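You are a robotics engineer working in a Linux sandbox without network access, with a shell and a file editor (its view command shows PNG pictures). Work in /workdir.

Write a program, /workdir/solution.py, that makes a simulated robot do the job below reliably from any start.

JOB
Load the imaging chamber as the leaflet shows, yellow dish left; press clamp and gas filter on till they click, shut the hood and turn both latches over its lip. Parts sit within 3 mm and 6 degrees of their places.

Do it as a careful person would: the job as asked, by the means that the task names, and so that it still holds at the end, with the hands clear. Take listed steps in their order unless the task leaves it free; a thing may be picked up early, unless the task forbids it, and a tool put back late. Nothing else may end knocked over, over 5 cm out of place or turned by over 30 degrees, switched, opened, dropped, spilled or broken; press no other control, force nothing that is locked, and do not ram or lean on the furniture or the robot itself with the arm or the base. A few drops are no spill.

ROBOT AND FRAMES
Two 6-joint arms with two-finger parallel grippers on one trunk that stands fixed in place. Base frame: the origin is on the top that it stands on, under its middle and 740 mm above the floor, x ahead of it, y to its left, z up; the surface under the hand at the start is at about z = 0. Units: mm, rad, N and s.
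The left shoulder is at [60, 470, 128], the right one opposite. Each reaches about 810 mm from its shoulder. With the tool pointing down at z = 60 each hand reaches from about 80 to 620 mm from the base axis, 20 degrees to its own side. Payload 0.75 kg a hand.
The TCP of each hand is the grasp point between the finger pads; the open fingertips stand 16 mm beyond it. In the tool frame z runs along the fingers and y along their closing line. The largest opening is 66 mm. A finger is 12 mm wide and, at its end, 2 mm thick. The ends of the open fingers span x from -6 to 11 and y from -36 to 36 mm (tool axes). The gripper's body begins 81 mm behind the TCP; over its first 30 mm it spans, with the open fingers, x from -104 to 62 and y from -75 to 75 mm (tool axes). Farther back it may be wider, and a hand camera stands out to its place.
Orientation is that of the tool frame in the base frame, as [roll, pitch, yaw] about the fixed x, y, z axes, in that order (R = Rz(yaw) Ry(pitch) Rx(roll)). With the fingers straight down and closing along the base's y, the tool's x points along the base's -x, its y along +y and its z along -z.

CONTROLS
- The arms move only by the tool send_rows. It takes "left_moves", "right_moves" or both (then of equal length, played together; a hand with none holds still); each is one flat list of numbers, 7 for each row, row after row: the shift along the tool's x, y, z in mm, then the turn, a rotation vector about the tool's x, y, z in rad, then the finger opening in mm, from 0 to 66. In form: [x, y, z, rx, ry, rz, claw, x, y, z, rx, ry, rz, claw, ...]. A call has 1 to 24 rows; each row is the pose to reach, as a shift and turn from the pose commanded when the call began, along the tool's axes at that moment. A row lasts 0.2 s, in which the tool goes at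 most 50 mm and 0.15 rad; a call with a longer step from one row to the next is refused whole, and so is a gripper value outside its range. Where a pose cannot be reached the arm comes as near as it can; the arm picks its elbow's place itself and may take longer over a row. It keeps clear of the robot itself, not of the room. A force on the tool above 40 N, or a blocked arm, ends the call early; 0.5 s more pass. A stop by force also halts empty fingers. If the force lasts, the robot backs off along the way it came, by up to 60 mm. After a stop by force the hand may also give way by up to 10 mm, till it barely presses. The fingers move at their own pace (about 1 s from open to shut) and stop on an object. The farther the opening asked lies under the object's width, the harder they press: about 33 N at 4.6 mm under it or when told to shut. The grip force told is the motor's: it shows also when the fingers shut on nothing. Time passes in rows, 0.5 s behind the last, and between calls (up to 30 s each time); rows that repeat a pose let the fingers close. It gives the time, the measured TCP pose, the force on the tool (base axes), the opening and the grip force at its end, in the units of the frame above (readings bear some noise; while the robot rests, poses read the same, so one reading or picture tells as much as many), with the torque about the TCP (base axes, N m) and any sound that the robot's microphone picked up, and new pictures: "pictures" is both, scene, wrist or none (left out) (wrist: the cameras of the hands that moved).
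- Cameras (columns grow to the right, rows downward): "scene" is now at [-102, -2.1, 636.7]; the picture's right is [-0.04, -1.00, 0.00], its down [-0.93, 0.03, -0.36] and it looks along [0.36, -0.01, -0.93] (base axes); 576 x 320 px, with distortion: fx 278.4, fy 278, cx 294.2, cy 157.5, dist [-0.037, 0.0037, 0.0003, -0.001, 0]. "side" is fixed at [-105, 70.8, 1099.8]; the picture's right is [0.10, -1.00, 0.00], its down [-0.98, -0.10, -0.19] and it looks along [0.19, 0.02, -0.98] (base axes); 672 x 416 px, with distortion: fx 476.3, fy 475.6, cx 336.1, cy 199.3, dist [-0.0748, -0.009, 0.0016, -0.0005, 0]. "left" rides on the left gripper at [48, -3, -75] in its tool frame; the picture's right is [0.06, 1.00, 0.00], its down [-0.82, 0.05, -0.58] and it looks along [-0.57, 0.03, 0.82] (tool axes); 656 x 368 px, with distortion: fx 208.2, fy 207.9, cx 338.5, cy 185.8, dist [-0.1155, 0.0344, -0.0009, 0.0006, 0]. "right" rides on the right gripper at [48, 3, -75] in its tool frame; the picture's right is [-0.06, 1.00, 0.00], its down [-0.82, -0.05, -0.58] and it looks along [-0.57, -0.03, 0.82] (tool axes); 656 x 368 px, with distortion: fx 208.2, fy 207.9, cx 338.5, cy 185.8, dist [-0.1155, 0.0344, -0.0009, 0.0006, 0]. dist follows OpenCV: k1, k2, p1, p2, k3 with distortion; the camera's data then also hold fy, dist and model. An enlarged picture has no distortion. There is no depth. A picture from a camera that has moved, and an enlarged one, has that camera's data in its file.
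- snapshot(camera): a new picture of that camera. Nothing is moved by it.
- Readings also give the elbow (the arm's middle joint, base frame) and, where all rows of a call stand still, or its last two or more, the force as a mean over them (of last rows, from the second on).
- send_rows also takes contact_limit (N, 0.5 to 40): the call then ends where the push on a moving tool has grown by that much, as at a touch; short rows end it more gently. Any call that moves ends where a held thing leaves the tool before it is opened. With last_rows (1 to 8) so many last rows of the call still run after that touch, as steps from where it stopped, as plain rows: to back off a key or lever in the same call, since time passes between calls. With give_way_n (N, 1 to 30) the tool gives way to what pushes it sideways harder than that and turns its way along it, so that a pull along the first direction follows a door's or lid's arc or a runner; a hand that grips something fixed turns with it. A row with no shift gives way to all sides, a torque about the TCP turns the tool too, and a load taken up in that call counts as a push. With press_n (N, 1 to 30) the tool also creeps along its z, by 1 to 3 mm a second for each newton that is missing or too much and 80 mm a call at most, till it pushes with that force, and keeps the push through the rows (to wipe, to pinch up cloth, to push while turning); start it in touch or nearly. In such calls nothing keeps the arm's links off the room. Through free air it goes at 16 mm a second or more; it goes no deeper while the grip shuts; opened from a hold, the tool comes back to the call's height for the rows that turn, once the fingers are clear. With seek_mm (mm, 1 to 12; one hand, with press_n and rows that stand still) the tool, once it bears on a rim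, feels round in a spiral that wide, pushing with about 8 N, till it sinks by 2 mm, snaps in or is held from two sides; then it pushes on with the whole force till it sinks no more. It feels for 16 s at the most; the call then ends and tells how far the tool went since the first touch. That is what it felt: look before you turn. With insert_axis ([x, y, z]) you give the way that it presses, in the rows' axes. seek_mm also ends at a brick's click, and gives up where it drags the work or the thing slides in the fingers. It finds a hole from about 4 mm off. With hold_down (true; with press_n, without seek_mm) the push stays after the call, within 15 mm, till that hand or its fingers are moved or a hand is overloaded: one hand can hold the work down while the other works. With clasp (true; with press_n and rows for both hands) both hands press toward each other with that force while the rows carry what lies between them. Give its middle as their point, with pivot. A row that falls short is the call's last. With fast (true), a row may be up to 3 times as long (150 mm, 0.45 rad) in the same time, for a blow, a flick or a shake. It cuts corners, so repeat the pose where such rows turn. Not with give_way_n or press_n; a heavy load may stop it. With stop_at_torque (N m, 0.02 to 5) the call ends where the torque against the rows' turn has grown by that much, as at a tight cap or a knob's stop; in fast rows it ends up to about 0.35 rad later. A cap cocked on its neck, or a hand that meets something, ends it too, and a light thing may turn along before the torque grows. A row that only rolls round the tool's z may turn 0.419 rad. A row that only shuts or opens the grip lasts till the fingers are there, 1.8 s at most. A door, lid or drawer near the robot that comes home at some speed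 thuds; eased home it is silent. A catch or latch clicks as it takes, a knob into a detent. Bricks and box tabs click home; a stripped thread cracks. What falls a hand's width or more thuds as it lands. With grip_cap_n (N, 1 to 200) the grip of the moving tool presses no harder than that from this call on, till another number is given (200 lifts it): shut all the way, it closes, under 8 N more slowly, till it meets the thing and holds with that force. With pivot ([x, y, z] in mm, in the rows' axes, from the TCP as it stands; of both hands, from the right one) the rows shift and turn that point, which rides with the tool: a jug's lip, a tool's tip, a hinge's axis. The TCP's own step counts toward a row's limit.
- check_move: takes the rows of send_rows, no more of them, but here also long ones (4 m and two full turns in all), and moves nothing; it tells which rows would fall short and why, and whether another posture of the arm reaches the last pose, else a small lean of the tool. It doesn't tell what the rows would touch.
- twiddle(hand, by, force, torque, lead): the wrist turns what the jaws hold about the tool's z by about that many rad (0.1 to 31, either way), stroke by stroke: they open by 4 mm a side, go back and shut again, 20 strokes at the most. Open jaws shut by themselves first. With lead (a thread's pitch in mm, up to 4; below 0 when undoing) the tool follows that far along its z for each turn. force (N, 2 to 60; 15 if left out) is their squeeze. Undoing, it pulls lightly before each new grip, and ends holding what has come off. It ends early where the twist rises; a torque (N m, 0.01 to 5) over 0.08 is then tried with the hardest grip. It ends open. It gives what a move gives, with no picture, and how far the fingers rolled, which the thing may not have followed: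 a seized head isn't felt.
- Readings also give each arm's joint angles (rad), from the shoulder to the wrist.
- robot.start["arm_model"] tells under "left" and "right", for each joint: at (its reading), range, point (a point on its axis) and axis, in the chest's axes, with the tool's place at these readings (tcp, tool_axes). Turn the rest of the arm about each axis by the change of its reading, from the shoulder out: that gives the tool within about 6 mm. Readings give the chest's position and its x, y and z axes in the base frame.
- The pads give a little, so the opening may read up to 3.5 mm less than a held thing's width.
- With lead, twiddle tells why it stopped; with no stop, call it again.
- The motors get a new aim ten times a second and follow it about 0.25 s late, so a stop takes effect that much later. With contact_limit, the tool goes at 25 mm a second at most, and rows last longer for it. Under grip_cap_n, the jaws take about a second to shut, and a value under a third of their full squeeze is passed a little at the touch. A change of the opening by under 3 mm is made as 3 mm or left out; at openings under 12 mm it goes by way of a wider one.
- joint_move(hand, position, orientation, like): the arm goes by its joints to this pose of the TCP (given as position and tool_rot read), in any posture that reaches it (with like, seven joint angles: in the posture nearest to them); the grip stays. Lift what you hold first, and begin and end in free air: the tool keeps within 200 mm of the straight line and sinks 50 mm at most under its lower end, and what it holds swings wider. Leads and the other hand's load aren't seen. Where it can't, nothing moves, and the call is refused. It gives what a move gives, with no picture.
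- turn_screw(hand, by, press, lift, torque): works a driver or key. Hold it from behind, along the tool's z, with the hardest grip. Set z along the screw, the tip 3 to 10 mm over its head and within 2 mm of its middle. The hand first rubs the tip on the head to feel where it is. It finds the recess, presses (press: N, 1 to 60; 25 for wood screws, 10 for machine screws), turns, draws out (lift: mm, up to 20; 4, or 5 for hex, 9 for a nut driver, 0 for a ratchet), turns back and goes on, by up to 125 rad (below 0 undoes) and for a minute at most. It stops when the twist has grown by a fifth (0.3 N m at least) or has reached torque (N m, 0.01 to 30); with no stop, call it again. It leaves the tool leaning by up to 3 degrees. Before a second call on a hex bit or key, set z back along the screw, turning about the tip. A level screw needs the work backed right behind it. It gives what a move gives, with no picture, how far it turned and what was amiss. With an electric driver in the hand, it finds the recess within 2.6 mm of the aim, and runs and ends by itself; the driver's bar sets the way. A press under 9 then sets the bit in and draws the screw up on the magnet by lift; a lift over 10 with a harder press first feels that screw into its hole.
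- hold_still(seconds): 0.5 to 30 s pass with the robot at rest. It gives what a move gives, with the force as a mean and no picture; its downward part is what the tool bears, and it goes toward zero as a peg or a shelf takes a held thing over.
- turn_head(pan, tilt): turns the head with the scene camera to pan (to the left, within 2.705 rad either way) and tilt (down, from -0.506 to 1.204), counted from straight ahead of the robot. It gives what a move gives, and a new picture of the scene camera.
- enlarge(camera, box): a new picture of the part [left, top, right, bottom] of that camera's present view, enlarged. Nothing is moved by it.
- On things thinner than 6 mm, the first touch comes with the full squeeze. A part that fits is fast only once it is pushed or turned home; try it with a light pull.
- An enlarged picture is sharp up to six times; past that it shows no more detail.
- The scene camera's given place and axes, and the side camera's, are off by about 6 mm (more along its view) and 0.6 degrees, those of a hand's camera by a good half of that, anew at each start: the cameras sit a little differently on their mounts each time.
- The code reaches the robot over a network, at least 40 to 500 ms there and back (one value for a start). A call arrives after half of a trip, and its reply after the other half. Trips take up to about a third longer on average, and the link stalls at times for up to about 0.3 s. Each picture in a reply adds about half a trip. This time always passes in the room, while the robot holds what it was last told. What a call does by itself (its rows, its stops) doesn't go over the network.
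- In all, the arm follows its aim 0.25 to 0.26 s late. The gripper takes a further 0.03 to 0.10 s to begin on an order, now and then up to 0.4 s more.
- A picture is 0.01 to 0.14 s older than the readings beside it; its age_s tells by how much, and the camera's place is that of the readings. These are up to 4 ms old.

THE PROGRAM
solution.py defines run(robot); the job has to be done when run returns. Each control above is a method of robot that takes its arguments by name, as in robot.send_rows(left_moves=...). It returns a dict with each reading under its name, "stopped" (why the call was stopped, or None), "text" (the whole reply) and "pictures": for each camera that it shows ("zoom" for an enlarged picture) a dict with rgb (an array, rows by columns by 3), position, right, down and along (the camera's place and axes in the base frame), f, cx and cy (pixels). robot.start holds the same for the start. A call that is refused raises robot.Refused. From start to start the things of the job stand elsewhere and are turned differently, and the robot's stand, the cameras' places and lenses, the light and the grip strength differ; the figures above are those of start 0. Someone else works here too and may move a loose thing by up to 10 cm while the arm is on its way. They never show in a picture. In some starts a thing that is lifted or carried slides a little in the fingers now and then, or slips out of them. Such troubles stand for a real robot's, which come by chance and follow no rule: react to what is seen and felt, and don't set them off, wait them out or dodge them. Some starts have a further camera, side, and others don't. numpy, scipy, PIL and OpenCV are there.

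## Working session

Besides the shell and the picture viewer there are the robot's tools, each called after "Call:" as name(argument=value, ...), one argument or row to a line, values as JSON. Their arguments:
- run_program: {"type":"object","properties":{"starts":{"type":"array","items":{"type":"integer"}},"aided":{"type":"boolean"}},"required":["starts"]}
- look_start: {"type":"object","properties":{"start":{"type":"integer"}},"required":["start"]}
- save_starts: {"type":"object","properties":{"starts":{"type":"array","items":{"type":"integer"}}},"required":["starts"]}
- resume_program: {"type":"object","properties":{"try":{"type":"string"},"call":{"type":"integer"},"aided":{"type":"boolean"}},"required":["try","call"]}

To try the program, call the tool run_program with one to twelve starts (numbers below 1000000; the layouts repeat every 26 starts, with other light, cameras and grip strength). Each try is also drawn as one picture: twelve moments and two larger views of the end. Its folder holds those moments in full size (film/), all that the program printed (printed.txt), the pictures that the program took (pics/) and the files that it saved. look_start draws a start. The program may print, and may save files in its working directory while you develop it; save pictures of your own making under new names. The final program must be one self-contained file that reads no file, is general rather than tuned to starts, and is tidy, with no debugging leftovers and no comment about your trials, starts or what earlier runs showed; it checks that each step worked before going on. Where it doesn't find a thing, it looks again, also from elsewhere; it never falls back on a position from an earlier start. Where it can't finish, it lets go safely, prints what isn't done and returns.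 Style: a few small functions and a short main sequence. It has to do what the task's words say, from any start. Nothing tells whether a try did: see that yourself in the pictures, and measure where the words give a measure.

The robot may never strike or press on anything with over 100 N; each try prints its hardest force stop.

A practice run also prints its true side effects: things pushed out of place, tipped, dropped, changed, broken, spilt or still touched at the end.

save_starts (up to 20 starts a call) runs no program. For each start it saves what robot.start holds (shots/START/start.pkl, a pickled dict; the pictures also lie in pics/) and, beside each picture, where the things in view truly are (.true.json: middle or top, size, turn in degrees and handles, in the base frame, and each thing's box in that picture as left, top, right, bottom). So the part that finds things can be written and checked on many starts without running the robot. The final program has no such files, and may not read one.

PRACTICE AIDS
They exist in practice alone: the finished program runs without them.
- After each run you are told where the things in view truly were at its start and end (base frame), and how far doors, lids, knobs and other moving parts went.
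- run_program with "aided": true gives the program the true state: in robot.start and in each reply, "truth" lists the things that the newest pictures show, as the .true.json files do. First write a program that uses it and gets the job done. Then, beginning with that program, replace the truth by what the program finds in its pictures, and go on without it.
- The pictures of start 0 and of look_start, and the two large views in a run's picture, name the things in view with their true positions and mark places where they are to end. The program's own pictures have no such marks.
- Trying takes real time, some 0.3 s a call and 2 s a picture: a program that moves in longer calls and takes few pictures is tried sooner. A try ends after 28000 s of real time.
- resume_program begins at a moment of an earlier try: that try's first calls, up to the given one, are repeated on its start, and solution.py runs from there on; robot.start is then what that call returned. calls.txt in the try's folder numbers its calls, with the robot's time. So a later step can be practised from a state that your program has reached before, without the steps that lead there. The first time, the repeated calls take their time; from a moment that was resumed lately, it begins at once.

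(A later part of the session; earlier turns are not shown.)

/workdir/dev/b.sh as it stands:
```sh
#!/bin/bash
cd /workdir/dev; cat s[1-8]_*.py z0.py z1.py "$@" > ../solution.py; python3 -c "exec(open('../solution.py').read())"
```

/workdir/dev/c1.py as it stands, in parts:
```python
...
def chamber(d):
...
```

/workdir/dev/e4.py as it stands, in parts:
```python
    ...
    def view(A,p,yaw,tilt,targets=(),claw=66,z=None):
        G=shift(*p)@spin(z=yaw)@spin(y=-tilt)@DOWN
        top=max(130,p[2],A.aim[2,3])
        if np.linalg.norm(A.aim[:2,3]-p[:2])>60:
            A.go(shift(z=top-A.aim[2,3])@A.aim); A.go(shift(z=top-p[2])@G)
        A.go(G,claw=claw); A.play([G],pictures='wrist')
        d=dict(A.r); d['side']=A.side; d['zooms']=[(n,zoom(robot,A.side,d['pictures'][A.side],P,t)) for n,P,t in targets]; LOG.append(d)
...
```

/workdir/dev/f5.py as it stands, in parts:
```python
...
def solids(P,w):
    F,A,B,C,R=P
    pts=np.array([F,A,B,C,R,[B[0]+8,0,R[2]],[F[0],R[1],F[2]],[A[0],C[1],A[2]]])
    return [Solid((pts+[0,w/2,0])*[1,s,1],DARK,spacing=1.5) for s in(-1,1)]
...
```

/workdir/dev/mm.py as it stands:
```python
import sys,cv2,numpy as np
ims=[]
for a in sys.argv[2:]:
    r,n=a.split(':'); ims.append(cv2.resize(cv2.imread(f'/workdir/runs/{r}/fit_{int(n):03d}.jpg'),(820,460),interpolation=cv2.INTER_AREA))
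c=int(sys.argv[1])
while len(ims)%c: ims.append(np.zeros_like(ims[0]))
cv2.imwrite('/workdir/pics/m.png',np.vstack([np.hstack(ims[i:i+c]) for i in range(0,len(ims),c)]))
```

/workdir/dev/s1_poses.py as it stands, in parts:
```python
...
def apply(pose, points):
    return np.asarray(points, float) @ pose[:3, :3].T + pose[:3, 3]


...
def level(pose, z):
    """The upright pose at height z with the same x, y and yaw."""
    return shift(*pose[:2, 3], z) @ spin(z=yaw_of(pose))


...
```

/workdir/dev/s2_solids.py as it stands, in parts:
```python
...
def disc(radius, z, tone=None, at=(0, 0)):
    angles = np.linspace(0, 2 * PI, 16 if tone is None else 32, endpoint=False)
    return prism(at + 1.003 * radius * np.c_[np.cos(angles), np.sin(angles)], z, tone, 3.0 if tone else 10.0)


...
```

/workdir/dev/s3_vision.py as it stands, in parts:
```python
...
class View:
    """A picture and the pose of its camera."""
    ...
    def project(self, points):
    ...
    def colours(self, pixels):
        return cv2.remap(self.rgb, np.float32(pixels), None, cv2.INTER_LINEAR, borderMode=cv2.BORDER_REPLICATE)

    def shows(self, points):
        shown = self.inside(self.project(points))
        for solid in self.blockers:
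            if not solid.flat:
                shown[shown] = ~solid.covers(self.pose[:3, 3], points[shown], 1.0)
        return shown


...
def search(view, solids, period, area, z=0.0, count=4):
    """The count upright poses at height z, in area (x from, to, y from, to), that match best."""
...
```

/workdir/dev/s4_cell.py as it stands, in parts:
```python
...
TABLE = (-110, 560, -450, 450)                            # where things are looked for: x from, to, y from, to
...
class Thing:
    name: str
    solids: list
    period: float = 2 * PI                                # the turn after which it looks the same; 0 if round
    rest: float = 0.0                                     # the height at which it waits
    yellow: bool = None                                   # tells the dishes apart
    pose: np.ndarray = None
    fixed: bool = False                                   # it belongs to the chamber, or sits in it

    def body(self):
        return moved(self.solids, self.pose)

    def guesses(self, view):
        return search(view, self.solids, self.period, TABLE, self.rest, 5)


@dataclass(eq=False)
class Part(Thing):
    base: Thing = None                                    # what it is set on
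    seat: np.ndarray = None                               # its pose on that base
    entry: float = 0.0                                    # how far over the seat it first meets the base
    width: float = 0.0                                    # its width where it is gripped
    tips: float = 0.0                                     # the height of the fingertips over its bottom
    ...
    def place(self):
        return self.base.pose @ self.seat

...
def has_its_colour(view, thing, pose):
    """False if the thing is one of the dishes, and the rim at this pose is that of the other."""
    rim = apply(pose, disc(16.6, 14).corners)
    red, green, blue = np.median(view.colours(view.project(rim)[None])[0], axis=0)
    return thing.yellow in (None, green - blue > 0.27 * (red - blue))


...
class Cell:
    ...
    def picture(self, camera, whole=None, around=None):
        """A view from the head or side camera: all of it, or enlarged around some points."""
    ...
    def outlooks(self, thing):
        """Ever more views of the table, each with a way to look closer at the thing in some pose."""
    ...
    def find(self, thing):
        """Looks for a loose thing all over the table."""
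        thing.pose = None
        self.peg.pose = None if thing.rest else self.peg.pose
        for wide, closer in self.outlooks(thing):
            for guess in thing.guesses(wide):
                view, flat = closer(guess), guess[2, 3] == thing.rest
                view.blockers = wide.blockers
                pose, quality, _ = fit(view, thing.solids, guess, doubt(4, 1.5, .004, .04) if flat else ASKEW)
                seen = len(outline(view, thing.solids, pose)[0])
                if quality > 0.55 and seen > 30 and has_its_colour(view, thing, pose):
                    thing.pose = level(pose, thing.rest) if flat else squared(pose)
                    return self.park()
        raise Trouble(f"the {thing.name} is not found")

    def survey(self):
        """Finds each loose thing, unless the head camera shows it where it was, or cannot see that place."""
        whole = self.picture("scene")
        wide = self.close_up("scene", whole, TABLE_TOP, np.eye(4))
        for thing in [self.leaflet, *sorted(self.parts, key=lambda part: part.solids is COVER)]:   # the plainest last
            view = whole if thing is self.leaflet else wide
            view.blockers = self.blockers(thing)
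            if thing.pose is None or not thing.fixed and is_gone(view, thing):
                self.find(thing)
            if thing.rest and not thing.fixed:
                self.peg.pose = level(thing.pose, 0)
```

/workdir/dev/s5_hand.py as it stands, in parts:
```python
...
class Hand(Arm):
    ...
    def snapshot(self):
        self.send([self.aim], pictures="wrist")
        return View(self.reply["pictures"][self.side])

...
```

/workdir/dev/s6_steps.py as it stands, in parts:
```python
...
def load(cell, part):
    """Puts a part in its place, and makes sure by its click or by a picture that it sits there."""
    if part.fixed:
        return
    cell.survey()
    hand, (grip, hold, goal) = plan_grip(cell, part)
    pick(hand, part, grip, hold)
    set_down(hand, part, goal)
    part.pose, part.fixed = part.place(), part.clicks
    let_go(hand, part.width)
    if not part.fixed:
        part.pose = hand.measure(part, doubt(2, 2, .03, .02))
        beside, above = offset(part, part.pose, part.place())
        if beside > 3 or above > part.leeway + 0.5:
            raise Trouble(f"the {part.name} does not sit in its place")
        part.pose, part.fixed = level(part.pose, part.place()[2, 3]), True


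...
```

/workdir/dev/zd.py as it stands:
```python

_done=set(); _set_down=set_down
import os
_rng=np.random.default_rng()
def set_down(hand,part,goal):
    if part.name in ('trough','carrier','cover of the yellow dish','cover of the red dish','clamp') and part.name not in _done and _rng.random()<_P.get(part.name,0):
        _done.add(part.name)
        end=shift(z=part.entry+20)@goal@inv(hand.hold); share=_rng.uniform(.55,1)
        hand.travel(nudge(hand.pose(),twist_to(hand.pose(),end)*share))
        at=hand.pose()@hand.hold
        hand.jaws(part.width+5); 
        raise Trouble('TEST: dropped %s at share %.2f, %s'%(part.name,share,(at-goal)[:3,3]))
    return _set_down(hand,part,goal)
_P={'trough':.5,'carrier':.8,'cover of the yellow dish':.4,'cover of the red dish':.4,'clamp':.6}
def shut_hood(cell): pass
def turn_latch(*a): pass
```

View /workdir/pics/m.png

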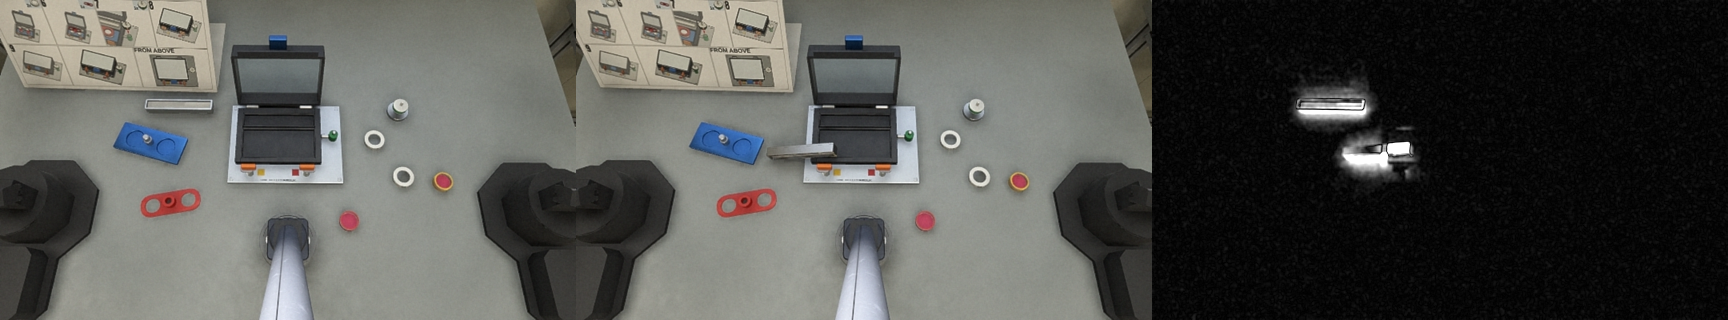

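```bash
cd /workdir/dev; python3 - <<'E'
def sub(f,a,b):
    s=open(f).read(); assert s.count(a)==1,(f,a); open(f,'w').write(s.replace(a,b))
sub('s3_vision.py','''    def shows(self, points):''','''    def colours_at(self, points):
        return self.colours(self.project(points)[None])[0]

    def shows(self, points):''')
sub('s4_cell.py','''
    def guesses(self, view):
        return search(view, self.solids, self.period, TABLE, self.rest, 5)
''','')
sub('s4_cell.py','''    fixed: bool = False                                   # it belongs to the chamber, or sits in it
''','''    fixed: bool = False                                   # it belongs to the chamber, or sits in it
    before: View = None                                   # the head camera's view before it was first handled
''')
sub('s4_cell.py','''
    def guesses(self, view):
        """A part that has been handled may also lie at its place, or have fallen onto the chamber."""
        yield from super().guesses(view)
        if self.tried:
            yield self.place()
            bare, around = copy(view), self.place()[:2, 3].repeat(2) + (-130, 130, -190, 190)
            bare.blockers = []
            yield from search(bare, self.solids, self.period, around, 20)
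''','''
    def landings(self, view):
        """Where it may lie on other things: only where the head camera's view has changed."""
        changed = np.abs(cv2.blur(view.rgb - self.before.rgb, (3, 3))).max(2, keepdims=True) > 15
        view.rgb[cv2.dilate(np.uint8(changed), np.ones((7, 7))) == 0] = np.nan
        return [pose for pose in (self.place(), *search(view, self.solids, self.period, TABLE, 20))
                if np.isfinite(view.colours_at(apply(pose, self.solids[0].points))).mean() > 0.7]
''')
sub('s4_cell.py','''    rim = apply(pose, disc(16.6, 14).corners)
    red, green, blue = np.median(view.colours(view.project(rim)[None])[0], axis=0)
''','''    red, green, blue = np.median(view.colours_at(apply(pose, disc(16.6, 14).corners)), axis=0)
''')
sub('s4_cell.py','''        for wide, closer in self.outlooks(thing):
            for guess in thing.guesses(wide):
''','''        landings = thing.landings(self.picture("scene")) if thing.before else []
        for wide, closer in self.outlooks(thing):
            for guess in search(wide, thing.solids, thing.period, TABLE, thing.rest, 5) + landings:
''')
sub('s4_cell.py','''                self.peg.pose = level(thing.pose, 0)
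''','''                self.peg.pose = level(thing.pose, 0)
        return whole
''')
sub('s6_steps.py','''    cell.survey()
''','''    view = cell.survey()
    part.before = part.before or view
''')
E
cat > zr.py <<'E'

import json as _json
def load(cell,part,_l=load):
    if part.name=='trough' and not part.before:
        p='/workdir/runs/054_start120/pics/024_scene'
        c=_json.load(open(p+'.json')); c['rgb']=cv2.imread(p+'.png')[:,:,::-1].copy(); part.before=View(c)
    if part.name=='trough': _l(cell,part)
def shut_hood(cell): pass
def turn_latch(*a): pass
E
./b.sh zr.py; sed -n 70,80p ../runs/054_start120/calls.txt | cut -c1-160
```

```text
70 99.1 s send_rows
71 100.0 s send_rows
72 104.3 s send_rows
73 105.3 s send_rows
74 106.4 s send_rows
75 108.5 s send_rows
76 114.1 s send_rows
77 115.0 s joint_move
78 115.3 s snapshot
79 115.6 s enlarge
80 116.0 s snapshot
```

Call:
resume_program(
  try="runs/054_start120",
  call=77,
  aided=true,
)

```text
start 120: the program crashed; ended at 115 s after 0 calls; force stops 0; side effects: none; picture: runs/055_start120/film.png
truly, at the start (base frame, mm): wick trough middle [286.0, 230.0, 10.0], turned -90.0 degrees; dish carrier middle [203.0, 282.0, 17.0], turned -106.0 degrees; imaging dish middle [121.0, -301.0, 7.0], turned -66.0 degrees; dish cover middle [212.0, -176.0, 5.0], turned -97.0 degrees; imaging dish middle [43.0, -114.0, 7.0], turned -82.0 degrees; dish cover middle [131.0, -226.0, 5.0], turned -100.0 degrees; dish clamp middle [78.0, 226.0, 8.0], turned -80.0 degrees; gas filter middle [280.0, -231.0, 24.0], turned -108.0 degrees; chamber hood middle [316.0, 20.0, 85.0], turned to 105.0 degrees (shut 0.0, open 105.0); filter peg middle [280.0, -231.0, 7.0], turned -108.0 degrees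; left hood latch middle [137.0, 76.0, 38.0], turned to 0.0 degrees (shut 90.0, open 0.0); leaflet middle [426.0, 363.0, 133.0], turned -91.0 degrees; right hood latch middle [137.0, -36.0, 38.0], turned to 0.0 degrees (shut 90.0, open 0.0)
truly, at the end (base frame, mm): wick trough middle [173.0, 122.0, 31.0], turned -93.0 degrees; dish carrier middle [203.0, 282.0, 17.0], turned -106.0 degrees; imaging dish middle [121.0, -301.0, 7.0], turned -66.0 degrees; dish cover middle [212.0, -176.0, 5.0], turned -97.0 degrees; imaging dish middle [43.0, -114.0, 7.0], turned -82.0 degrees; dish cover middle [131.0, -226.0, 5.0], turned -100.0 degrees; dish clamp middle [78.0, 226.0, 8.0], turned -80.0 degrees; gas filter middle [280.0, -231.0, 24.0], turned -108.0 degrees; leaflet middle [426.0, 363.0, 133.0], turned -91.0 degrees; filter peg middle [280.0, -231.0, 7.0], turned -108.0 degrees
truly, parts that move: chamber hood turns from 0 (shut) to 105 (open) degrees: 105 at the start, 105 to 105 on the way, 105 at the end; left hood latch turns from 90 (shut) to 0 (open) degrees: 0 at the start, 0 to 0 on the way, 0 at the end; right hood latch turns from 90 (shut) to 0 (open) degrees: 0 at the start, 0 to 0 on the way, 0 at the end
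Traceback (most recent call last):
  File "solution.py", line 1203, in run
    try: _run(robot)
         ~~~~^^^^^^^
  File "solution.py", line 1130, in run
    cell = Cell(robot)
  File "solution.py", line 473, in __init__
    self.hands = [Hand(self, side) for side in ("left", "right")]
                  ~~~~^^^^^^^^^^^^
  File "solution.py", line 642, in __init__
    self.mount = self.told_mount = inv(self.aim) @ View(self.reply["pictures"][side]).pose
                                                        ~~~~~~~~~~~~~~~~~~~~~~^^^^^^
KeyError: 'left'
```

```bash
cd /workdir/dev; cat >> zr.py <<'E'
def run(robot,_r=run):
    robot.start['pictures']={c:robot.snapshot(camera=c)['pictures'][c] for c in ('left','right','side')}
    _r(robot)
E
./b.sh zr.py
```

```text
(no output)
```

Call:
resume_program(
  try="runs/054_start120",
  call=77,
  aided=true,
)

```text
start 120: the program ran to its end; ended at 1156 s after 501 calls; force stops 0; side effects: none; picture: runs/056_start120/film.png
truly, at the start (base frame, mm): wick trough middle [286.0, 230.0, 10.0], turned -90.0 degrees; dish carrier middle [203.0, 282.0, 17.0], turned -106.0 degrees; imaging dish middle [121.0, -301.0, 7.0], turned -66.0 degrees; dish cover middle [212.0, -176.0, 5.0], turned -97.0 degrees; imaging dish middle [43.0, -114.0, 7.0], turned -82.0 degrees; dish cover middle [131.0, -226.0, 5.0], turned -100.0 degrees; dish clamp middle [78.0, 226.0, 8.0], turned -80.0 degrees; gas filter middle [280.0, -231.0, 24.0], turned -108.0 degrees; chamber hood middle [316.0, 20.0, 85.0], turned to 105.0 degrees (shut 0.0, open 105.0); filter peg middle [280.0, -231.0, 7.0], turned -108.0 degrees; left hood latch middle [137.0, 76.0, 38.0], turned to 0.0 degrees (shut 90.0, open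 0.0); leaflet middle [426.0, 363.0, 133.0], turned -91.0 degrees; right hood latch middle [137.0, -36.0, 38.0], turned to 0.0 degrees (shut 90.0, open 0.0)
truly, at the end (base frame, mm): wick trough middle [173.0, 122.0, 31.0], turned -93.0 degrees; dish carrier middle [203.0, 282.0, 17.0], turned -106.0 degrees; imaging dish middle [121.0, -301.0, 7.0], turned -66.0 degrees; dish cover middle [212.0, -176.0, 5.0], turned -97.0 degrees; imaging dish middle [43.0, -114.0, 7.0], turned -82.0 degrees; dish cover middle [131.0, -226.0, 5.0], turned -100.0 degrees; dish clamp middle [78.0, 226.0, 8.0], turned -80.0 degrees; gas filter middle [280.0, -231.0, 24.0], turned -108.0 degrees; leaflet middle [426.0, 363.0, 133.0], turned -91.0 degrees; filter peg middle [280.0, -231.0, 7.0], turned -108.0 degrees
truly, parts that move: chamber hood turns from 0 (shut) to 105 (open) degrees: 105 at the start, 105 to 105 on the way, 105 at the end; left hood latch turns from 90 (shut) to 0 (open) degrees: 0 at the start, 0 to 0 on the way, 0 at the end; right hood latch turns from 90 (shut) to 0 (open) degrees: 0 at the start, 0 to 0 on the way, 0 at the end
the trough is not found
the trough has been moved
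the trough is not where it was
the trough is not where it was
the trough is not found
the trough has been moved
the trough is not where it was
the trough is not found
Not done: load the trough, load the carrier, load the yellow dish, load the red dish, load the cover of the yellow dish, load the cover of the red dish, load the clamp, load the gas filter, shut the hood, turn the left latch, turn the right latch
```

```bash
cd /workdir; d=$(ls -d runs/*_start120 | tail -1); echo $d; grep -v "look err\|marks\|LEAFLET\|CARRIER\|DISH\|CLAMP\|FILTER\|COVER\|settled" $d/log.txt | cut -c1-150 | grep -v "^left t.*rows 1 " | head -90
```

```text
runs/056_start120
    fit 2 other q=0.66 n=198 d=[-0.5  0.6  0.1] [-0.  -0.1  0.1]
right t=126 rows 1 at [ 249.2 -470.2  257.3] F [-0.6  0.2 -0.2] open 40.1 
right t=127 rows 1 at [ 249.2 -470.2  257.3] F [-0.4 -0.2 -0.2] open 40.1 
    fit 4 other q=0.66 n=198 d=[ 2.7 -4.9  2.1] [-0.1  0.3  0.1]
right t=129 rows 1 at [ 249.2 -470.2  257.3] F [1.4 0.2 0.3] open 40.1 
>> load trough
    fit 12 TROUGH q=0.00 n=266 d=[1.  0.1 0.1] [-0.   0.  -0.1]
    fit 13 TROUGH q=0.00 n=266 d=[ 1.  -0.   0.1] [-0.   0.  -0.1]
    fit 14 TROUGH q=0.03 n=266 d=[ 0.7 -1.4  0.1] [ 0.   0.  -0.4]
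    fit 15 TROUGH q=0.15 n=305 d=[ 5.  -3.5  0.1] [-0.  -0.   0.3]
    fit 16 TROUGH q=0.41 n=188 d=[-0.1  6.7  0.2] [-0.   0.   0.1]
    fit 17 TROUGH q=0.39 n=266 d=[-5.9  2.6 -2.3] [ 1.4  1.4 -1.3]
    fit 18 TROUGH q=0.03 n=266 d=[-6.   1.5 -5.5] [-1.9  0.4 -0.7]
    fit 19 TROUGH q=0.08 n=310 d=[6.4 0.2 0.5] [-0.  -0.1 -0.3]
    fit 20 TROUGH q=0.00 n=310 d=[1.8 0.1 0.1] [ 0.   0.  -0.3]
    fit 21 TROUGH q=0.03 n=310 d=[1.5 0.1 0.1] [ 0.   0.  -0.4]
    fit 22 TROUGH q=0.24 n=288 d=[-0.2 -0.1 -0. ] [-0.   0.  -0.5]
    fit 23 TROUGH q=0.18 n=310 d=[ 1.4 -0.8 -0.1] [-0.  -0.  -0.1]
    fit 24 TROUGH q=0.31 n=310 d=[-3.5  4.9  5.9] [  5.4 -18.9  -3. ]
    fit 25 TROUGH q=0.05 n=310 d=[-5.4  2.9  3.6] [  1.5 -19.1  -1.6]
left t=167 rows 26 at [394.6  70.1 181.7] F [-9.6 11.8 -4.3] open 66.0 
    fit 27 TROUGH q=0.02 n=179 d=[ 0.4 -0.1 -0.1] [-0.  -0.  -0.8]
    fit 28 TROUGH q=0.03 n=310 d=[-1.3  0.3 -0.1] [-0.   0.   0.3]
    fit 29 TROUGH q=0.11 n=98 d=[ 1.8  2.5 -0.2] [-0.  0. -1.]
    fit 30 TROUGH q=0.11 n=109 d=[ 0.8  0.2 -0.1] [ 0. -0.  3.]
    fit 31 TROUGH q=0.24 n=103 d=[ 4.9  0.1 -0.2] [-0.   0.  -1.6]
    fit 32 TROUGH q=0.18 n=166 d=[-2.6 -5.9  6. ] [-3.  -2.7 -2.9]
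    fit 33 TROUGH q=0.21 n=215 d=[-1.6 -3.8  2.2] [ -0.3 -12.6  -0.2]
left t=179 rows 24 at [251.9 469.7 262.2] F [ 7.  -0.7  3.8] open 66.0 
right t=181 rows 1 at [ 249.9 -466.8  256.8] F [-1.2 -1.1 -2.9] open 66.0 
right t=188 rows 25 at [391.7 -69.6 183.6] F [-12.3 -16.2  -6.7] open 66.0 
right t=189 rows 1 at [391.7 -69.5 183.6] F [-11.7 -15.7  -7.4] open 66.0 
    fit 35 TROUGH q=0.10 n=211 d=[0.2 0.7 0.3] [-0.   0.  -1.1]
    fit 36 TROUGH q=0.09 n=293 d=[0.  1.5 0.4] [-0.   0.   0.9]
    fit 37 TROUGH q=0.11 n=264 d=[-6.4 -0.5  0. ] [ 0.   0.  -0.4]
    fit 38 TROUGH q=0.00 n=264 d=[ 0.   0.2 -0.2] [-0.  -0.   0.7]
    fit 39 TROUGH q=0.17 n=278 d=[-0.4 -4.  -0.1] [ 0.  -0.  -0.3]
    fit 40 TROUGH q=0.00 n=0 d=[0. 0. 0.] [0. 0. 0.]
    fit 41 TROUGH q=0.00 n=0 d=[0. 0. 0.] [0. 0. 0.]
right t=200 rows 24 at [ 249.8 -469.4  259.7] F [6.6 0.8 3.4] open 66.0 
left t=206 rows 16 at [278.6 262.3 124.2] F [-5.9  6.1 -1. ] open 66.0 
    fit 43 TROUGH q=0.33 n=192 d=[ 4.  -0.7  0.4] [ 0.  0. -1.]
    fit 44 TROUGH q=0.26 n=254 d=[-1.4  2.6 -0.7] [-0.   0.   1.8]
    fit 45 TROUGH q=0.16 n=197 d=[-5.8  6.6  0.4] [-0.  -0.   0.2]
    fit 46 TROUGH q=0.17 n=163 d=[ 4.4  3.3 -1.3] [ 0.  -0.  -1.2]
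    fit 47 TROUGH q=0.25 n=165 d=[ 4.2  2.4 -0.9] [ 0.  -0.  -0.4]
    fit 48 TROUGH q=0.40 n=24 d=[-6.6 -1.   9.5] [-12.1  -6.6  -5.9]
    fit 49 TROUGH q=0.23 n=160 d=[ 5.4 -4.7  8.2] [-12.2  -2.6  -4. ]
left t=216 rows 16 at [248.3 469.9 256.9] F [ 0.6 -0.7 -5.8] open 66.0 
right t=217 rows 1 at [ 250.4 -466.2  258.5] F [-2.2  1.  -2. ] open 66.0 
right t=221 rows 16 at [ 278.9 -261.8  124. ] F [-4.4 -6.2 -0.7] open 66.0 
right t=222 rows 1 at [ 279.  -261.6  124.1] F [-5.4 -5.3  0.1] open 66.0 
    fit 51 TROUGH q=0.30 n=257 d=[-0.2 -1.9 -0.9] [ 0.  -0.   0.6]
    fit 52 TROUGH q=0.18 n=258 d=[2.1 1.6 0.2] [-0.  -0.  -0.2]
    fit 53 TROUGH q=0.16 n=229 d=[ 0.4  0.5 -0.1] [-0.  -0.  -1.9]
    fit 54 TROUGH q=0.15 n=257 d=[ 0.4  0.1 -0.1] [ 0.  -0.   1.5]
    fit 55 TROUGH q=0.48 n=256 d=[-2.5  1.   1. ] [-0.   0.  -0.9]
    fit 56 TROUGH q=0.26 n=258 d=[  7.4  -0.7 -10.6] [-1.4 -0.5 -2.8]
    fit 57 TROUGH q=0.30 n=299 d=[-4.7 -2.  -1.9] [-4.9 -3.2  5.6]
right t=232 rows 16 at [ 248.6 -469.4  258.7] F [ 2.1  1.3 -5.1] open 66.0 
left t=238 rows 19 at [100.6 242.7 124.6] F [ 0.3  8.  -2.5] open 66.0 
    fit 59 TROUGH q=0.05 n=220 d=[ 0.7  3.7 -0.3] [-0.  -0.   0.2]
    fit 60 TROUGH q=0.00 n=306 d=[-0.1  0.  -0.2] [-0.  -0.   0.3]
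    fit 61 TROUGH q=0.07 n=204 d=[-0.8  0.  -0.1] [ 0.   0.  -0.4]
    fit 62 TROUGH q=0.25 n=216 d=[-2.8  2.3 -0.5] [0.  0.  0.3]
    fit 63 TROUGH q=0.16 n=188 d=[-1.6 -2.6 -0.3] [ 0.   0.  -1.9]
    fit 64 TROUGH q=0.21 n=161 d=[-0.6  0.5  1.7] [-0.9 -4.8 -3.1]
    fit 65 TROUGH q=0.52 n=161 d=[ 4.7 -6.7 17.4] [-5.1  4.8 -2.7]
left t=249 rows 19 at [250.3 469.8 255.2] F [-4.2 -1.9 -8.3] open 66.0 
right t=251 rows 1 at [ 250.5 -465.8  256.5] F [-1.4 -0.3 -1.6] open 66.0 
right t=256 rows 19 at [  99.7 -242.3  125.1] F [-1.3 -6.4 -2.1] open 66.0 
right t=257 rows 1 at [  99.7 -242.1  125.2] F [-0.3 -5.6 -0.1] open 66.0 
    fit 67 TROUGH q=0.14 n=183 d=[3.  1.5 0.7] [ 0.  -0.   0.8]
    fit 68 TROUGH q=0.37 n=258 d=[1.7 2.9 1.6] [ 0.  -0.1  1.7]
    fit 69 TROUGH q=0.23 n=258 d=[-4.3  3.2  1.7] [ 0.   0.  -0.8]
    fit 70 TROUGH q=0.20 n=229 d=[2.4 0.9 0.4] [ 0.   0.  -0.9]
    fit 71 TROUGH q=0.44 n=259 d=[ 2.4 -1.5 -0.9] [-0.   0.   1.7]
    fit 72 TROUGH q=0.46 n=256 d=[ -3.5  -2.7 -12.8] [-8.6 -0.6  0.1]
    fit 73 TROUGH q=0.44 n=257 d=[-10.6   1.4  -4.2] [-7.8  1.5  2.6]
!! the trough is not found
>> let_go
right t=263 rows 1 at [ 100.8 -241.   125.5] F [-0.5 -3.5 -1.9] open 66.0 
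right t=265 rows 7 at [ 100.2 -242.6  148.2] F [ 0.7  1.  -7.1] open 66.0 
right t=269 rows 19 at [ 248.3 -469.9  260.4] F [-2.8  0.2 -6. ] open 66.0 
>> load trough
    fit 75 TROUGH q=0.05 n=266 d=[ 0.9 -1.2  0.1] [ 0.   0.  -0.1]
    fit 76 TROUGH q=0.00 n=266 d=[1.  0.  0.1] [-0.   0.  -0.1]
    fit 77 TROUGH q=0.09 n=305 d=[-1.  -0.5 -0.2] [-0.  -0.   0.3]
    fit 78 TROUGH q=0.36 n=167 d=[ 1.1 -4.5 -0.3] [-0.   0.   0.2]
    fit 79 TROUGH q=0.03 n=266 d=[ 0.7 -1.2  0.1] [ 0.   0.  -0.2]
```

```bash
cd /workdir; python3 dev/mm.py 2 056_start120:16 056_start120:17 056_start120:24 056_start120:49 056_start120:65 056_start120:43
```

```text
(no output)
```

View /workdir/pics/m.png

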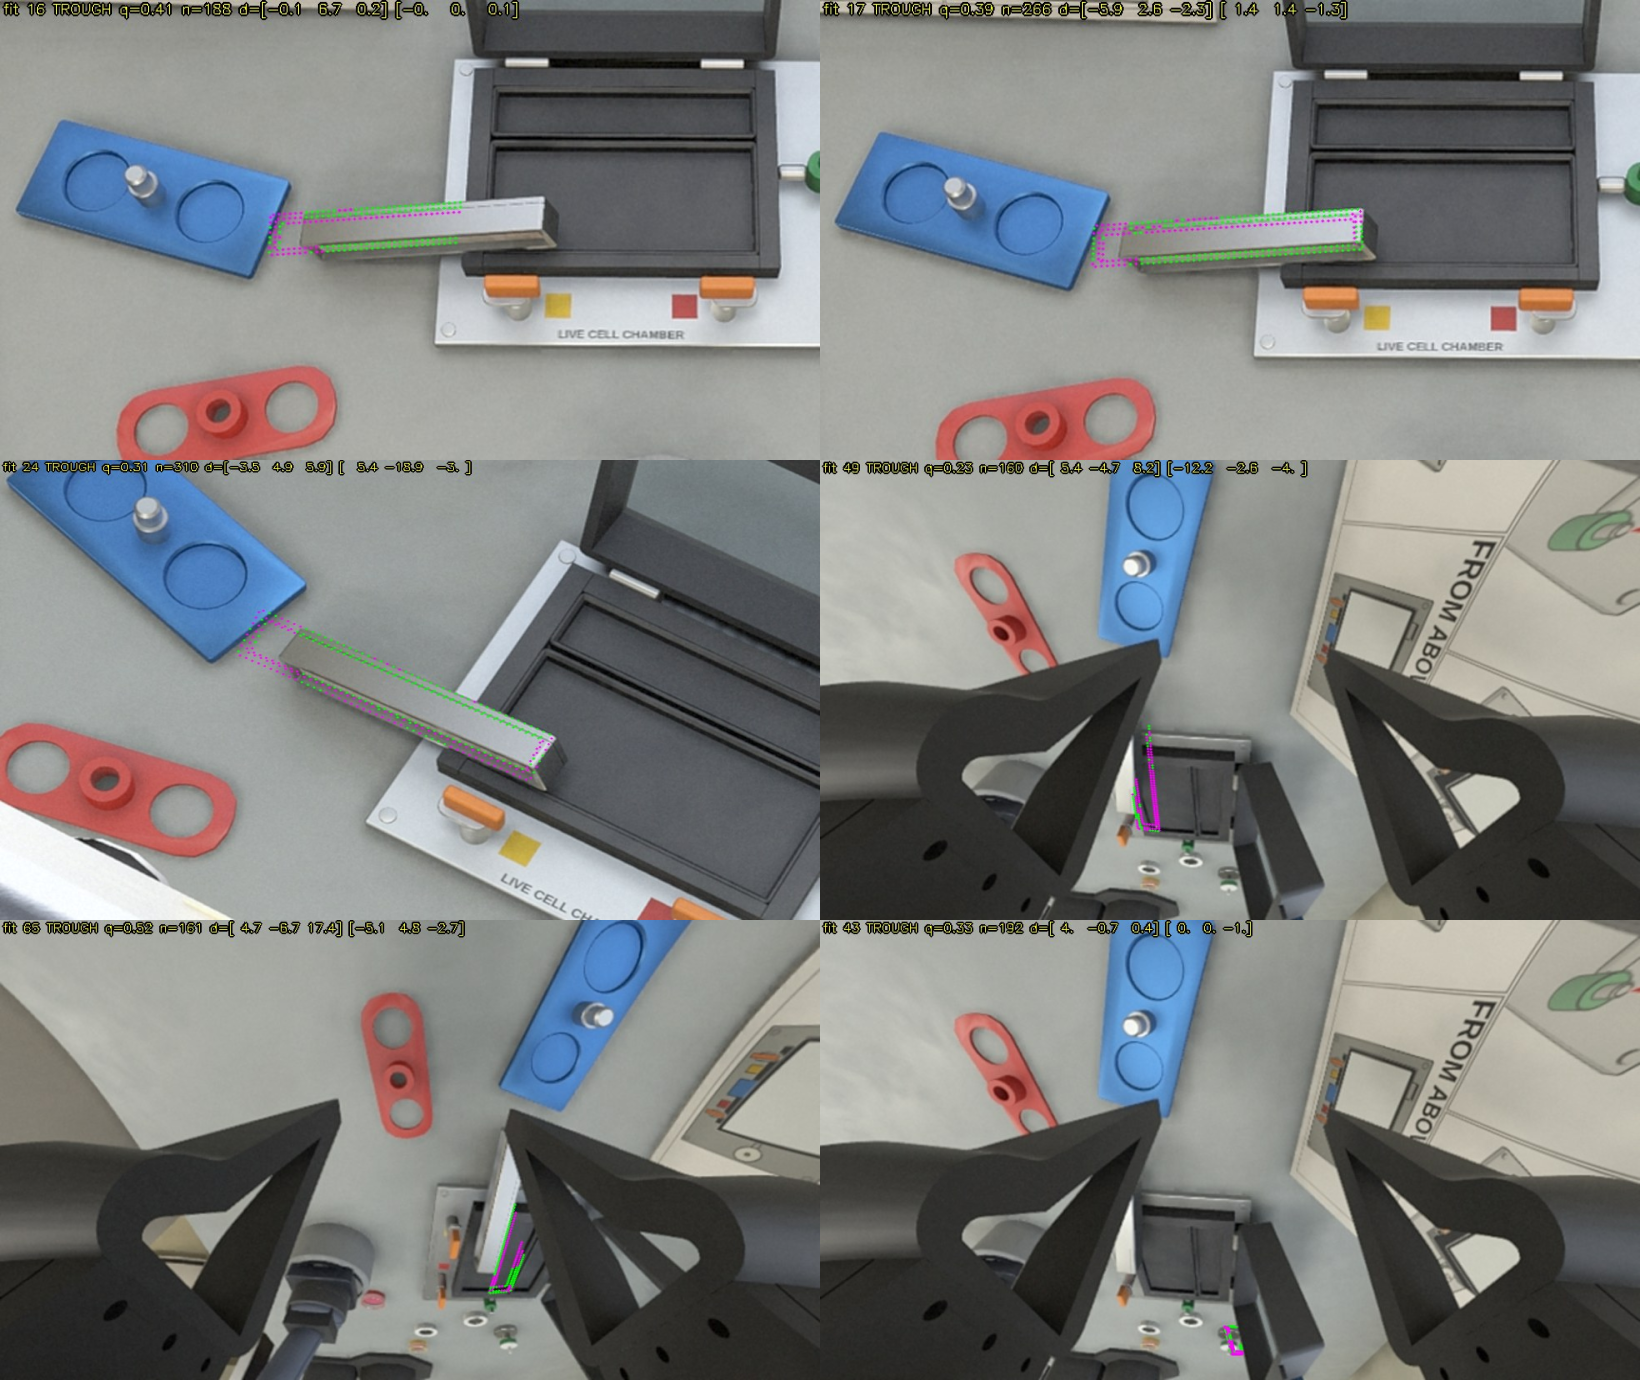

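```bash
cd /workdir/dev; ./b.sh zd.py
```

```text
(no output)
```

Call:
run_program(
  starts=[65,66,67,68,69,70],
  aided=true,
)

```text
start 65: the program ran to its end; ended at 702 s after 436 calls; force stops 0; side effects: none; picture: runs/057_start65/film.png
truly, at the start (base frame, mm): wick trough middle [284.0, 242.0, 10.0], turned -89.0 degrees; dish carrier middle [154.0, 323.0, 17.0], turned -86.0 degrees; imaging dish middle [81.0, -207.0, 7.0], turned -61.0 degrees; dish cover middle [195.0, -159.0, 5.0], turned -91.0 degrees; imaging dish middle [18.0, -85.0, 7.0], turned -122.0 degrees; dish cover middle [221.0, -249.0, 5.0], turned -101.0 degrees; dish clamp middle [33.0, 290.0, 8.0], turned -67.0 degrees; gas filter middle [263.0, -112.0, 24.0], turned -101.0 degrees; leaflet middle [420.0, 308.0, 133.0], turned -93.0 degrees; chamber hood middle [266.0, 70.0, 85.0], turned to 105.0 degrees (shut 0.0, open 105.0); left hood latch middle [87.0, 126.0, 38.0], turned to 0.0 degrees (shut 90.0, open 0.0); filter peg middle [263.0, -112.0, 7.0], turned -101.0 degrees
truly, at the end (base frame, mm): wick trough middle [198.0, 70.0, 26.0], turned -90.0 degrees; dish carrier middle [147.0, 69.0, 33.0], turned -90.0 degrees; imaging dish middle [147.0, 103.0, 26.0], turned -62.0 degrees; dish cover middle [147.0, 103.0, 31.0], turned -106.0 degrees; imaging dish middle [146.0, 35.0, 26.0], turned -123.0 degrees; dish cover middle [146.0, 35.0, 31.0], turned -102.0 degrees; dish clamp middle [147.0, 69.0, 45.0], turned 92.0 degrees; gas filter middle [165.0, -40.0, 42.0], turned -132.0 degrees; leaflet middle [420.0, 308.0, 133.0], turned -93.0 degrees; chamber hood middle [266.0, 70.0, 85.0], turned to 105.0 degrees (shut 0.0, open 105.0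); filter peg middle [263.0, -112.0, 7.0], turned -101.0 degrees; left hood latch middle [87.0, 126.0, 38.0], turned to 0.0 degrees (shut 90.0, open 0.0)
truly, parts that move: chamber hood turns from 0 (shut) to 105 (open) degrees: 105 at the start, 105 to 105 on the way, 105 at the end; left hood latch turns from 90 (shut) to 0 (open) degrees: 0 at the start, 0 to 0 on the way, 0 at the end; right hood latch turns from 90 (shut) to 0 (open) degrees: 0 at the start, 0 to 0 on the way, 0 at the end
TEST: dropped carrier at share 0.59, [ 9.2 96.1 30.1]
TEST: dropped clamp at share 0.81, [-23.4  41.9  37.1]
The chamber is loaded, shut and latched.

start 66: the program ran to its end; ended at 717 s after 489 calls; force stops 0; side effects: none; picture: runs/057_start66/film.png
truly, at the start (base frame, mm): wick trough middle [280.0, 255.0, 10.0], turned -92.0 degrees; dish carrier middle [216.0, 292.0, 17.0], turned -87.0 degrees; imaging dish middle [53.0, -230.0, 7.0], turned -73.0 degrees; dish cover middle [131.0, -192.0, 5.0], turned -123.0 degrees; imaging dish middle [61.0, -92.0, 7.0], turned -129.0 degrees; dish cover middle [238.0, -276.0, 5.0], turned -118.0 degrees; dish clamp middle [30.0, 205.0, 8.0], turned -102.0 degrees; gas filter middle [293.0, -178.0, 24.0], turned -72.0 degrees; chamber hood middle [316.0, 20.0, 85.0], turned to 105.0 degrees (shut 0.0, open 105.0); filter peg middle [293.0, -178.0, 7.0], turned -72.0 degrees; right hood latch middle [137.0, -36.0, 38.0], turned to 0.0 degrees (shut 90.0, open 0.0); leaflet middle [440.0, 351.0, 133.0], turned -97.0 degrees; left hood latch middle [137.0, 76.0, 38.0], turned to 0.0 degrees (shut 90.0, open 0.0)
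truly, at the end (base frame, mm): wick trough middle [247.0, 19.0, 26.0], turned -90.0 degrees; dish carrier middle [196.0, 19.0, 33.0], turned -90.0 degrees; imaging dish middle [197.0, 54.0, 26.0], turned -74.0 degrees; dish cover middle [197.0, 55.0, 31.0], turned -124.0 degrees; imaging dish middle [197.0, -15.0, 26.0], turned -61.0 degrees; dish cover middle [197.0, -16.0, 31.0], turned -118.0 degrees; dish clamp middle [196.0, 19.0, 45.0], turned -90.0 degrees; gas filter middle [215.0, -90.0, 42.0], turned -88.0 degrees; leaflet middle [440.0, 351.0, 133.0], turned -97.0 degrees; filter peg middle [293.0, -179.0, 7.0], turned -72.0 degrees
truly, parts that move: chamber hood turns from 0 (shut) to 105 (open) degrees: 105 at the start, 105 to 105 on the way, 105 at the end; right hood latch turns from 90 (shut) to 0 (open) degrees: 0 at the start, 0 to 0 on the way, 0 at the end; left hood latch turns from 90 (shut) to 0 (open) degrees: 0 at the start, 0 to 0 on the way, 0 at the end
TEST: dropped trough at share 0.68, [10.2 73.7 48.6]
TEST: dropped carrier at share 0.72, [ 7.6 77.9 35. ]
the red dish is not where it was
The chamber is loaded, shut and latched.

start 67: the program ran to its end; ended at 681 s after 461 calls; force stops 0; side effects: none; picture: runs/057_start67/film.png
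truly, at the start (base frame, mm): wick trough middle [281.0, 210.0, 10.0], turned -85.0 degrees; dish carrier middle [194.0, 290.0, 17.0], turned -77.0 degrees; imaging dish middle [109.0, -296.0, 7.0], turned -107.0 degrees; dish cover middle [218.0, -199.0, 5.0], turned -67.0 degrees; imaging dish middle [19.0, -136.0, 7.0], turned -78.0 degrees; dish cover middle [236.0, -270.0, 5.0], turned -81.0 degrees; dish clamp middle [81.0, 223.0, 8.0], turned -122.0 degrees; gas filter middle [305.0, -180.0, 24.0], turned -64.0 degrees; chamber hood middle [316.0, 20.0, 85.0], turned to 105.0 degrees (shut 0.0, open 105.0); filter peg middle [305.0, -180.0, 7.0], turned -64.0 degrees; left hood latch middle [137.0, 76.0, 38.0], turned to 0.0 degrees (shut 90.0, open 0.0); right hood latch middle [137.0, -36.0, 38.0], turned to 0.0 degrees (shut 90.0, open 0.0); leaflet middle [449.0, 365.0, 133.0], turned -100.0 degrees
truly, at the end (base frame, mm): wick trough middle [248.0, 20.0, 26.0], turned -90.0 degrees; dish carrier middle [196.0, 19.0, 33.0], turned -90.0 degrees; imaging dish middle [196.0, 54.0, 26.0], turned -136.0 degrees; dish cover middle [196.0, 55.0, 31.0], turned 34.0 degrees; imaging dish middle [196.0, -15.0, 26.0], turned -62.0 degrees; dish cover middle [196.0, -16.0, 31.0], turned -82.0 degrees; dish clamp middle [196.0, 19.0, 45.0], turned -91.0 degrees; gas filter middle [215.0, -90.0, 42.0], turned -79.0 degrees; leaflet middle [449.0, 365.0, 133.0], turned -100.0 degrees; filter peg middle [305.0, -180.0, 7.0], turned -64.0 degrees
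truly, parts that move: chamber hood turns from 0 (shut) to 105 (open) degrees: 105 at the start, 105 to 105 on the way, 105 at the end; left hood latch turns from 90 (shut) to 0 (open) degrees: 0 at the start, 0 to 0 on the way, 0 at the end; right hood latch turns from 90 (shut) to 0 (open) degrees: 0 at the start, 0 to 0 on the way, 0 at the end
TEST: dropped carrier at share 0.99, [ 0.1  3.8 40.4]
TEST: dropped cover of the yellow dish at share 0.72, [  6.6 -69.9  48. ]
The chamber is loaded, shut and latched.

start 68: the program ran to its end; ended at 388 s after 246 calls; force stops 0; side effects: none; picture: runs/057_start68/film.png
truly, at the start (base frame, mm): wick trough middle [286.0, 230.0, 10.0], turned -90.0 degrees; dish carrier middle [203.0, 282.0, 17.0], turned -106.0 degrees; imaging dish middle [121.0, -301.0, 7.0], turned -66.0 degrees; dish cover middle [212.0, -176.0, 5.0], turned -97.0 degrees; imaging dish middle [43.0, -114.0, 7.0], turned -82.0 degrees; dish cover middle [131.0, -226.0, 5.0], turned -100.0 degrees; dish clamp middle [78.0, 226.0, 8.0], turned -80.0 degrees; gas filter middle [280.0, -231.0, 24.0], turned -108.0 degrees; chamber hood middle [316.0, 20.0, 85.0], turned to 105.0 degrees (shut 0.0, open 105.0); filter peg middle [280.0, -231.0, 7.0], turned -108.0 degrees; right hood latch middle [137.0, -36.0, 38.0], turned to 0.0 degrees (shut 90.0, open 0.0); leaflet middle [426.0, 363.0, 133.0], turned -91.0 degrees; left hood latch middle [137.0, 76.0, 38.0], turned to 0.0 degrees (shut 90.0, open 0.0)
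truly, at the end (base frame, mm): wick trough middle [270.0, 136.0, 29.0], turned -92.0 degrees; dish carrier middle [203.0, 282.0, 17.0], turned -106.0 degrees; imaging dish middle [121.0, -301.0, 7.0], turned -66.0 degrees; dish cover middle [212.0, -176.0, 5.0], turned -97.0 degrees; imaging dish middle [43.0, -114.0, 7.0], turned -82.0 degrees; dish cover middle [131.0, -226.0, 5.0], turned -100.0 degrees; dish clamp middle [78.0, 226.0, 8.0], turned -80.0 degrees; gas filter middle [280.0, -231.0, 24.0], turned -108.0 degrees; leaflet middle [426.0, 363.0, 133.0], turned -91.0 degrees; filter peg middle [280.0, -231.0, 7.0], turned -108.0 degrees
truly, parts that move: chamber hood turns from 0 (shut) to 105 (open) degrees: 105 at the start, 105 to 105 on the way, 105 at the end; right hood latch turns from 90 (shut) to 0 (open) degrees: 0 at the start, 0 to 0 on the way, 0 at the end; left hood latch turns from 90 (shut) to 0 (open) degrees: 0 at the start, 0 to 0 on the way, 0 at the end
TEST: dropped trough at share 0.64, [12.  74.9 63.2]
the trough is not where it was
the trough is not where it was
no hand reaches the trough and its place
no hand reaches the trough and its place
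no hand reaches the trough and its place
no hand reaches the trough and its place
no hand reaches the trough and its place
Not done: load the trough, load the carrier, load the yellow dish, load the red dish, load the cover of the yellow dish, load the cover of the red dish, load the clamp, load the gas filter, shut the hood, turn the left latch, turn the right latch

start 69: the program ran to its end; ended at 1081 s after 673 calls; force stops 0; side effects: none; picture: runs/057_start69/film.png
truly, at the start (base frame, mm): wick trough middle [244.0, 158.0, 10.0], turned -96.0 degrees; dish carrier middle [168.0, 190.0, 17.0], turned -82.0 degrees; imaging dish middle [94.0, -296.0, 7.0], turned -81.0 degrees; dish cover middle [198.0, -209.0, 5.0], turned -84.0 degrees; imaging dish middle [-5.0, -220.0, 7.0], turned -64.0 degrees; dish cover middle [263.0, -344.0, 5.0], turned -105.0 degrees; dish clamp middle [38.0, 124.0, 8.0], turned -117.0 degrees; gas filter middle [369.0, -190.0, 24.0], turned -113.0 degrees; leaflet middle [405.0, 309.0, 133.0], turned -96.0 degrees; filter peg middle [369.0, -190.0, 7.0], turned -113.0 degrees; chamber hood middle [266.0, -30.0, 85.0], turned to 105.0 degrees (shut 0.0, open 105.0)
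truly, at the end (base frame, mm): wick trough middle [197.0, -30.0, 26.0], turned -90.0 degrees; dish carrier middle [145.0, -30.0, 33.0], turned -90.0 degrees; imaging dish middle [146.0, 4.0, 26.0], turned -65.0 degrees; dish cover middle [147.0, 4.0, 31.0], turned 33.0 degrees; imaging dish middle [145.0, -63.0, 26.0], turned -63.0 degrees; dish cover middle [145.0, -63.0, 31.0], turned -143.0 degrees; dish clamp middle [145.0, -30.0, 45.0], turned -90.0 degrees; gas filter middle [165.0, -140.0, 42.0], turned -113.0 degrees; leaflet middle [405.0, 309.0, 133.0], turned -96.0 degrees; filter peg middle [369.0, -191.0, 7.0], turned -113.0 degrees
truly, parts that move: chamber hood turns from 0 (shut) to 105 (open) degrees: 105 at the start, 105 to 105 on the way, 105 at the end; left hood latch turns from 90 (shut) to 0 (open) degrees: 0 at the start, 0 to 0.2 on the way, 0.2 at the end; right hood latch turns from 90 (shut) to 0 (open) degrees: 0 at the start, 0 to 0 on the way, -0 at the end
TEST: dropped carrier at share 0.72, [ 5.5 59.1 33.5]
TEST: dropped cover of the yellow dish at share 0.63, [ 21.1 -78.2  30.8]
TEST: dropped cover of the red dish at share 0.82, [ 21.6 -53.3  37.2]
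TEST: dropped clamp at share 0.86, [-12.3  21.1  39.5]
the right hand was stopped: out of reach
the right hand finds no way
the right hand was stopped: out of reach
the clamp is not where it was
The chamber is loaded, shut and latched.

start 70: the program ran to its end; ended at 649 s after 391 calls; force stops 0; side effects: none; picture: runs/057_start70/film.png
truly, at the start (base frame, mm): wick trough middle [275.0, 296.0, 10.0], turned -88.0 degrees; dish carrier middle [206.0, 218.0, 17.0], turned -89.0 degrees; imaging dish middle [23.0, -196.0, 7.0], turned -116.0 degrees; dish cover middle [267.0, -166.0, 5.0], turned -81.0 degrees; imaging dish middle [92.0, -161.0, 7.0], turned -81.0 degrees; dish cover middle [327.0, -295.0, 5.0], turned -111.0 degrees; dish clamp middle [18.0, 244.0, 8.0], turned -76.0 degrees; gas filter middle [337.0, -194.0, 24.0], turned -93.0 degrees; chamber hood middle [316.0, 20.0, 85.0], turned to 105.0 degrees (shut 0.0, open 105.0); filter peg middle [337.0, -194.0, 7.0], turned -93.0 degrees; right hood latch middle [137.0, -36.0, 38.0], turned to 0.0 degrees (shut 90.0, open 0.0); leaflet middle [436.0, 377.0, 133.0], turned -87.0 degrees; left hood latch middle [137.0, 76.0, 38.0], turned to 0.0 degrees (shut 90.0, open 0.0)
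truly, at the end (base frame, mm): wick trough middle [247.0, 20.0, 26.0], turned -90.0 degrees; dish carrier middle [196.0, 20.0, 33.0], turned -90.0 degrees; imaging dish middle [196.0, 54.0, 26.0], turned -116.0 degrees; dish cover middle [197.0, 54.0, 31.0], turned -100.0 degrees; imaging dish middle [196.0, -13.0, 26.0], turned -81.0 degrees; dish cover middle [195.0, -14.0, 31.0], turned -111.0 degrees; dish clamp middle [180.0, 81.0, 32.0], turned -68.0 degrees; gas filter middle [337.0, -194.0, 24.0], turned -93.0 degrees; leaflet middle [436.0, 377.0, 133.0], turned -87.0 degrees; filter peg middle [337.0, -194.0, 7.0], turned -93.0 degrees
truly, parts that move: chamber hood turns from 0 (shut) to 105 (open) degrees: 105 at the start, 105 to 105 on the way, 105 at the end; right hood latch turns from 90 (shut) to 0 (open) degrees: 0 at the start, 0 to 0 on the way, 0 at the end; left hood latch turns from 90 (shut) to 0 (open) degrees: 0 at the start, 0 to 0 on the way, -0 at the end
TEST: dropped carrier at share 0.62, [ 4.6 75.8 35.4]
TEST: dropped clamp at share 0.75, [-45.6  54.4  34. ]
no hand reaches the clamp and its place
no hand reaches the clamp and its place
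no hand reaches the clamp and its place
no hand reaches the clamp and its place
no hand reaches the clamp and its place
no hand reaches the clamp and its place
no hand reaches the clamp and its place
Not done: load the clamp, load the gas filter, shut the hood, turn the left latch, turn the right latch
```

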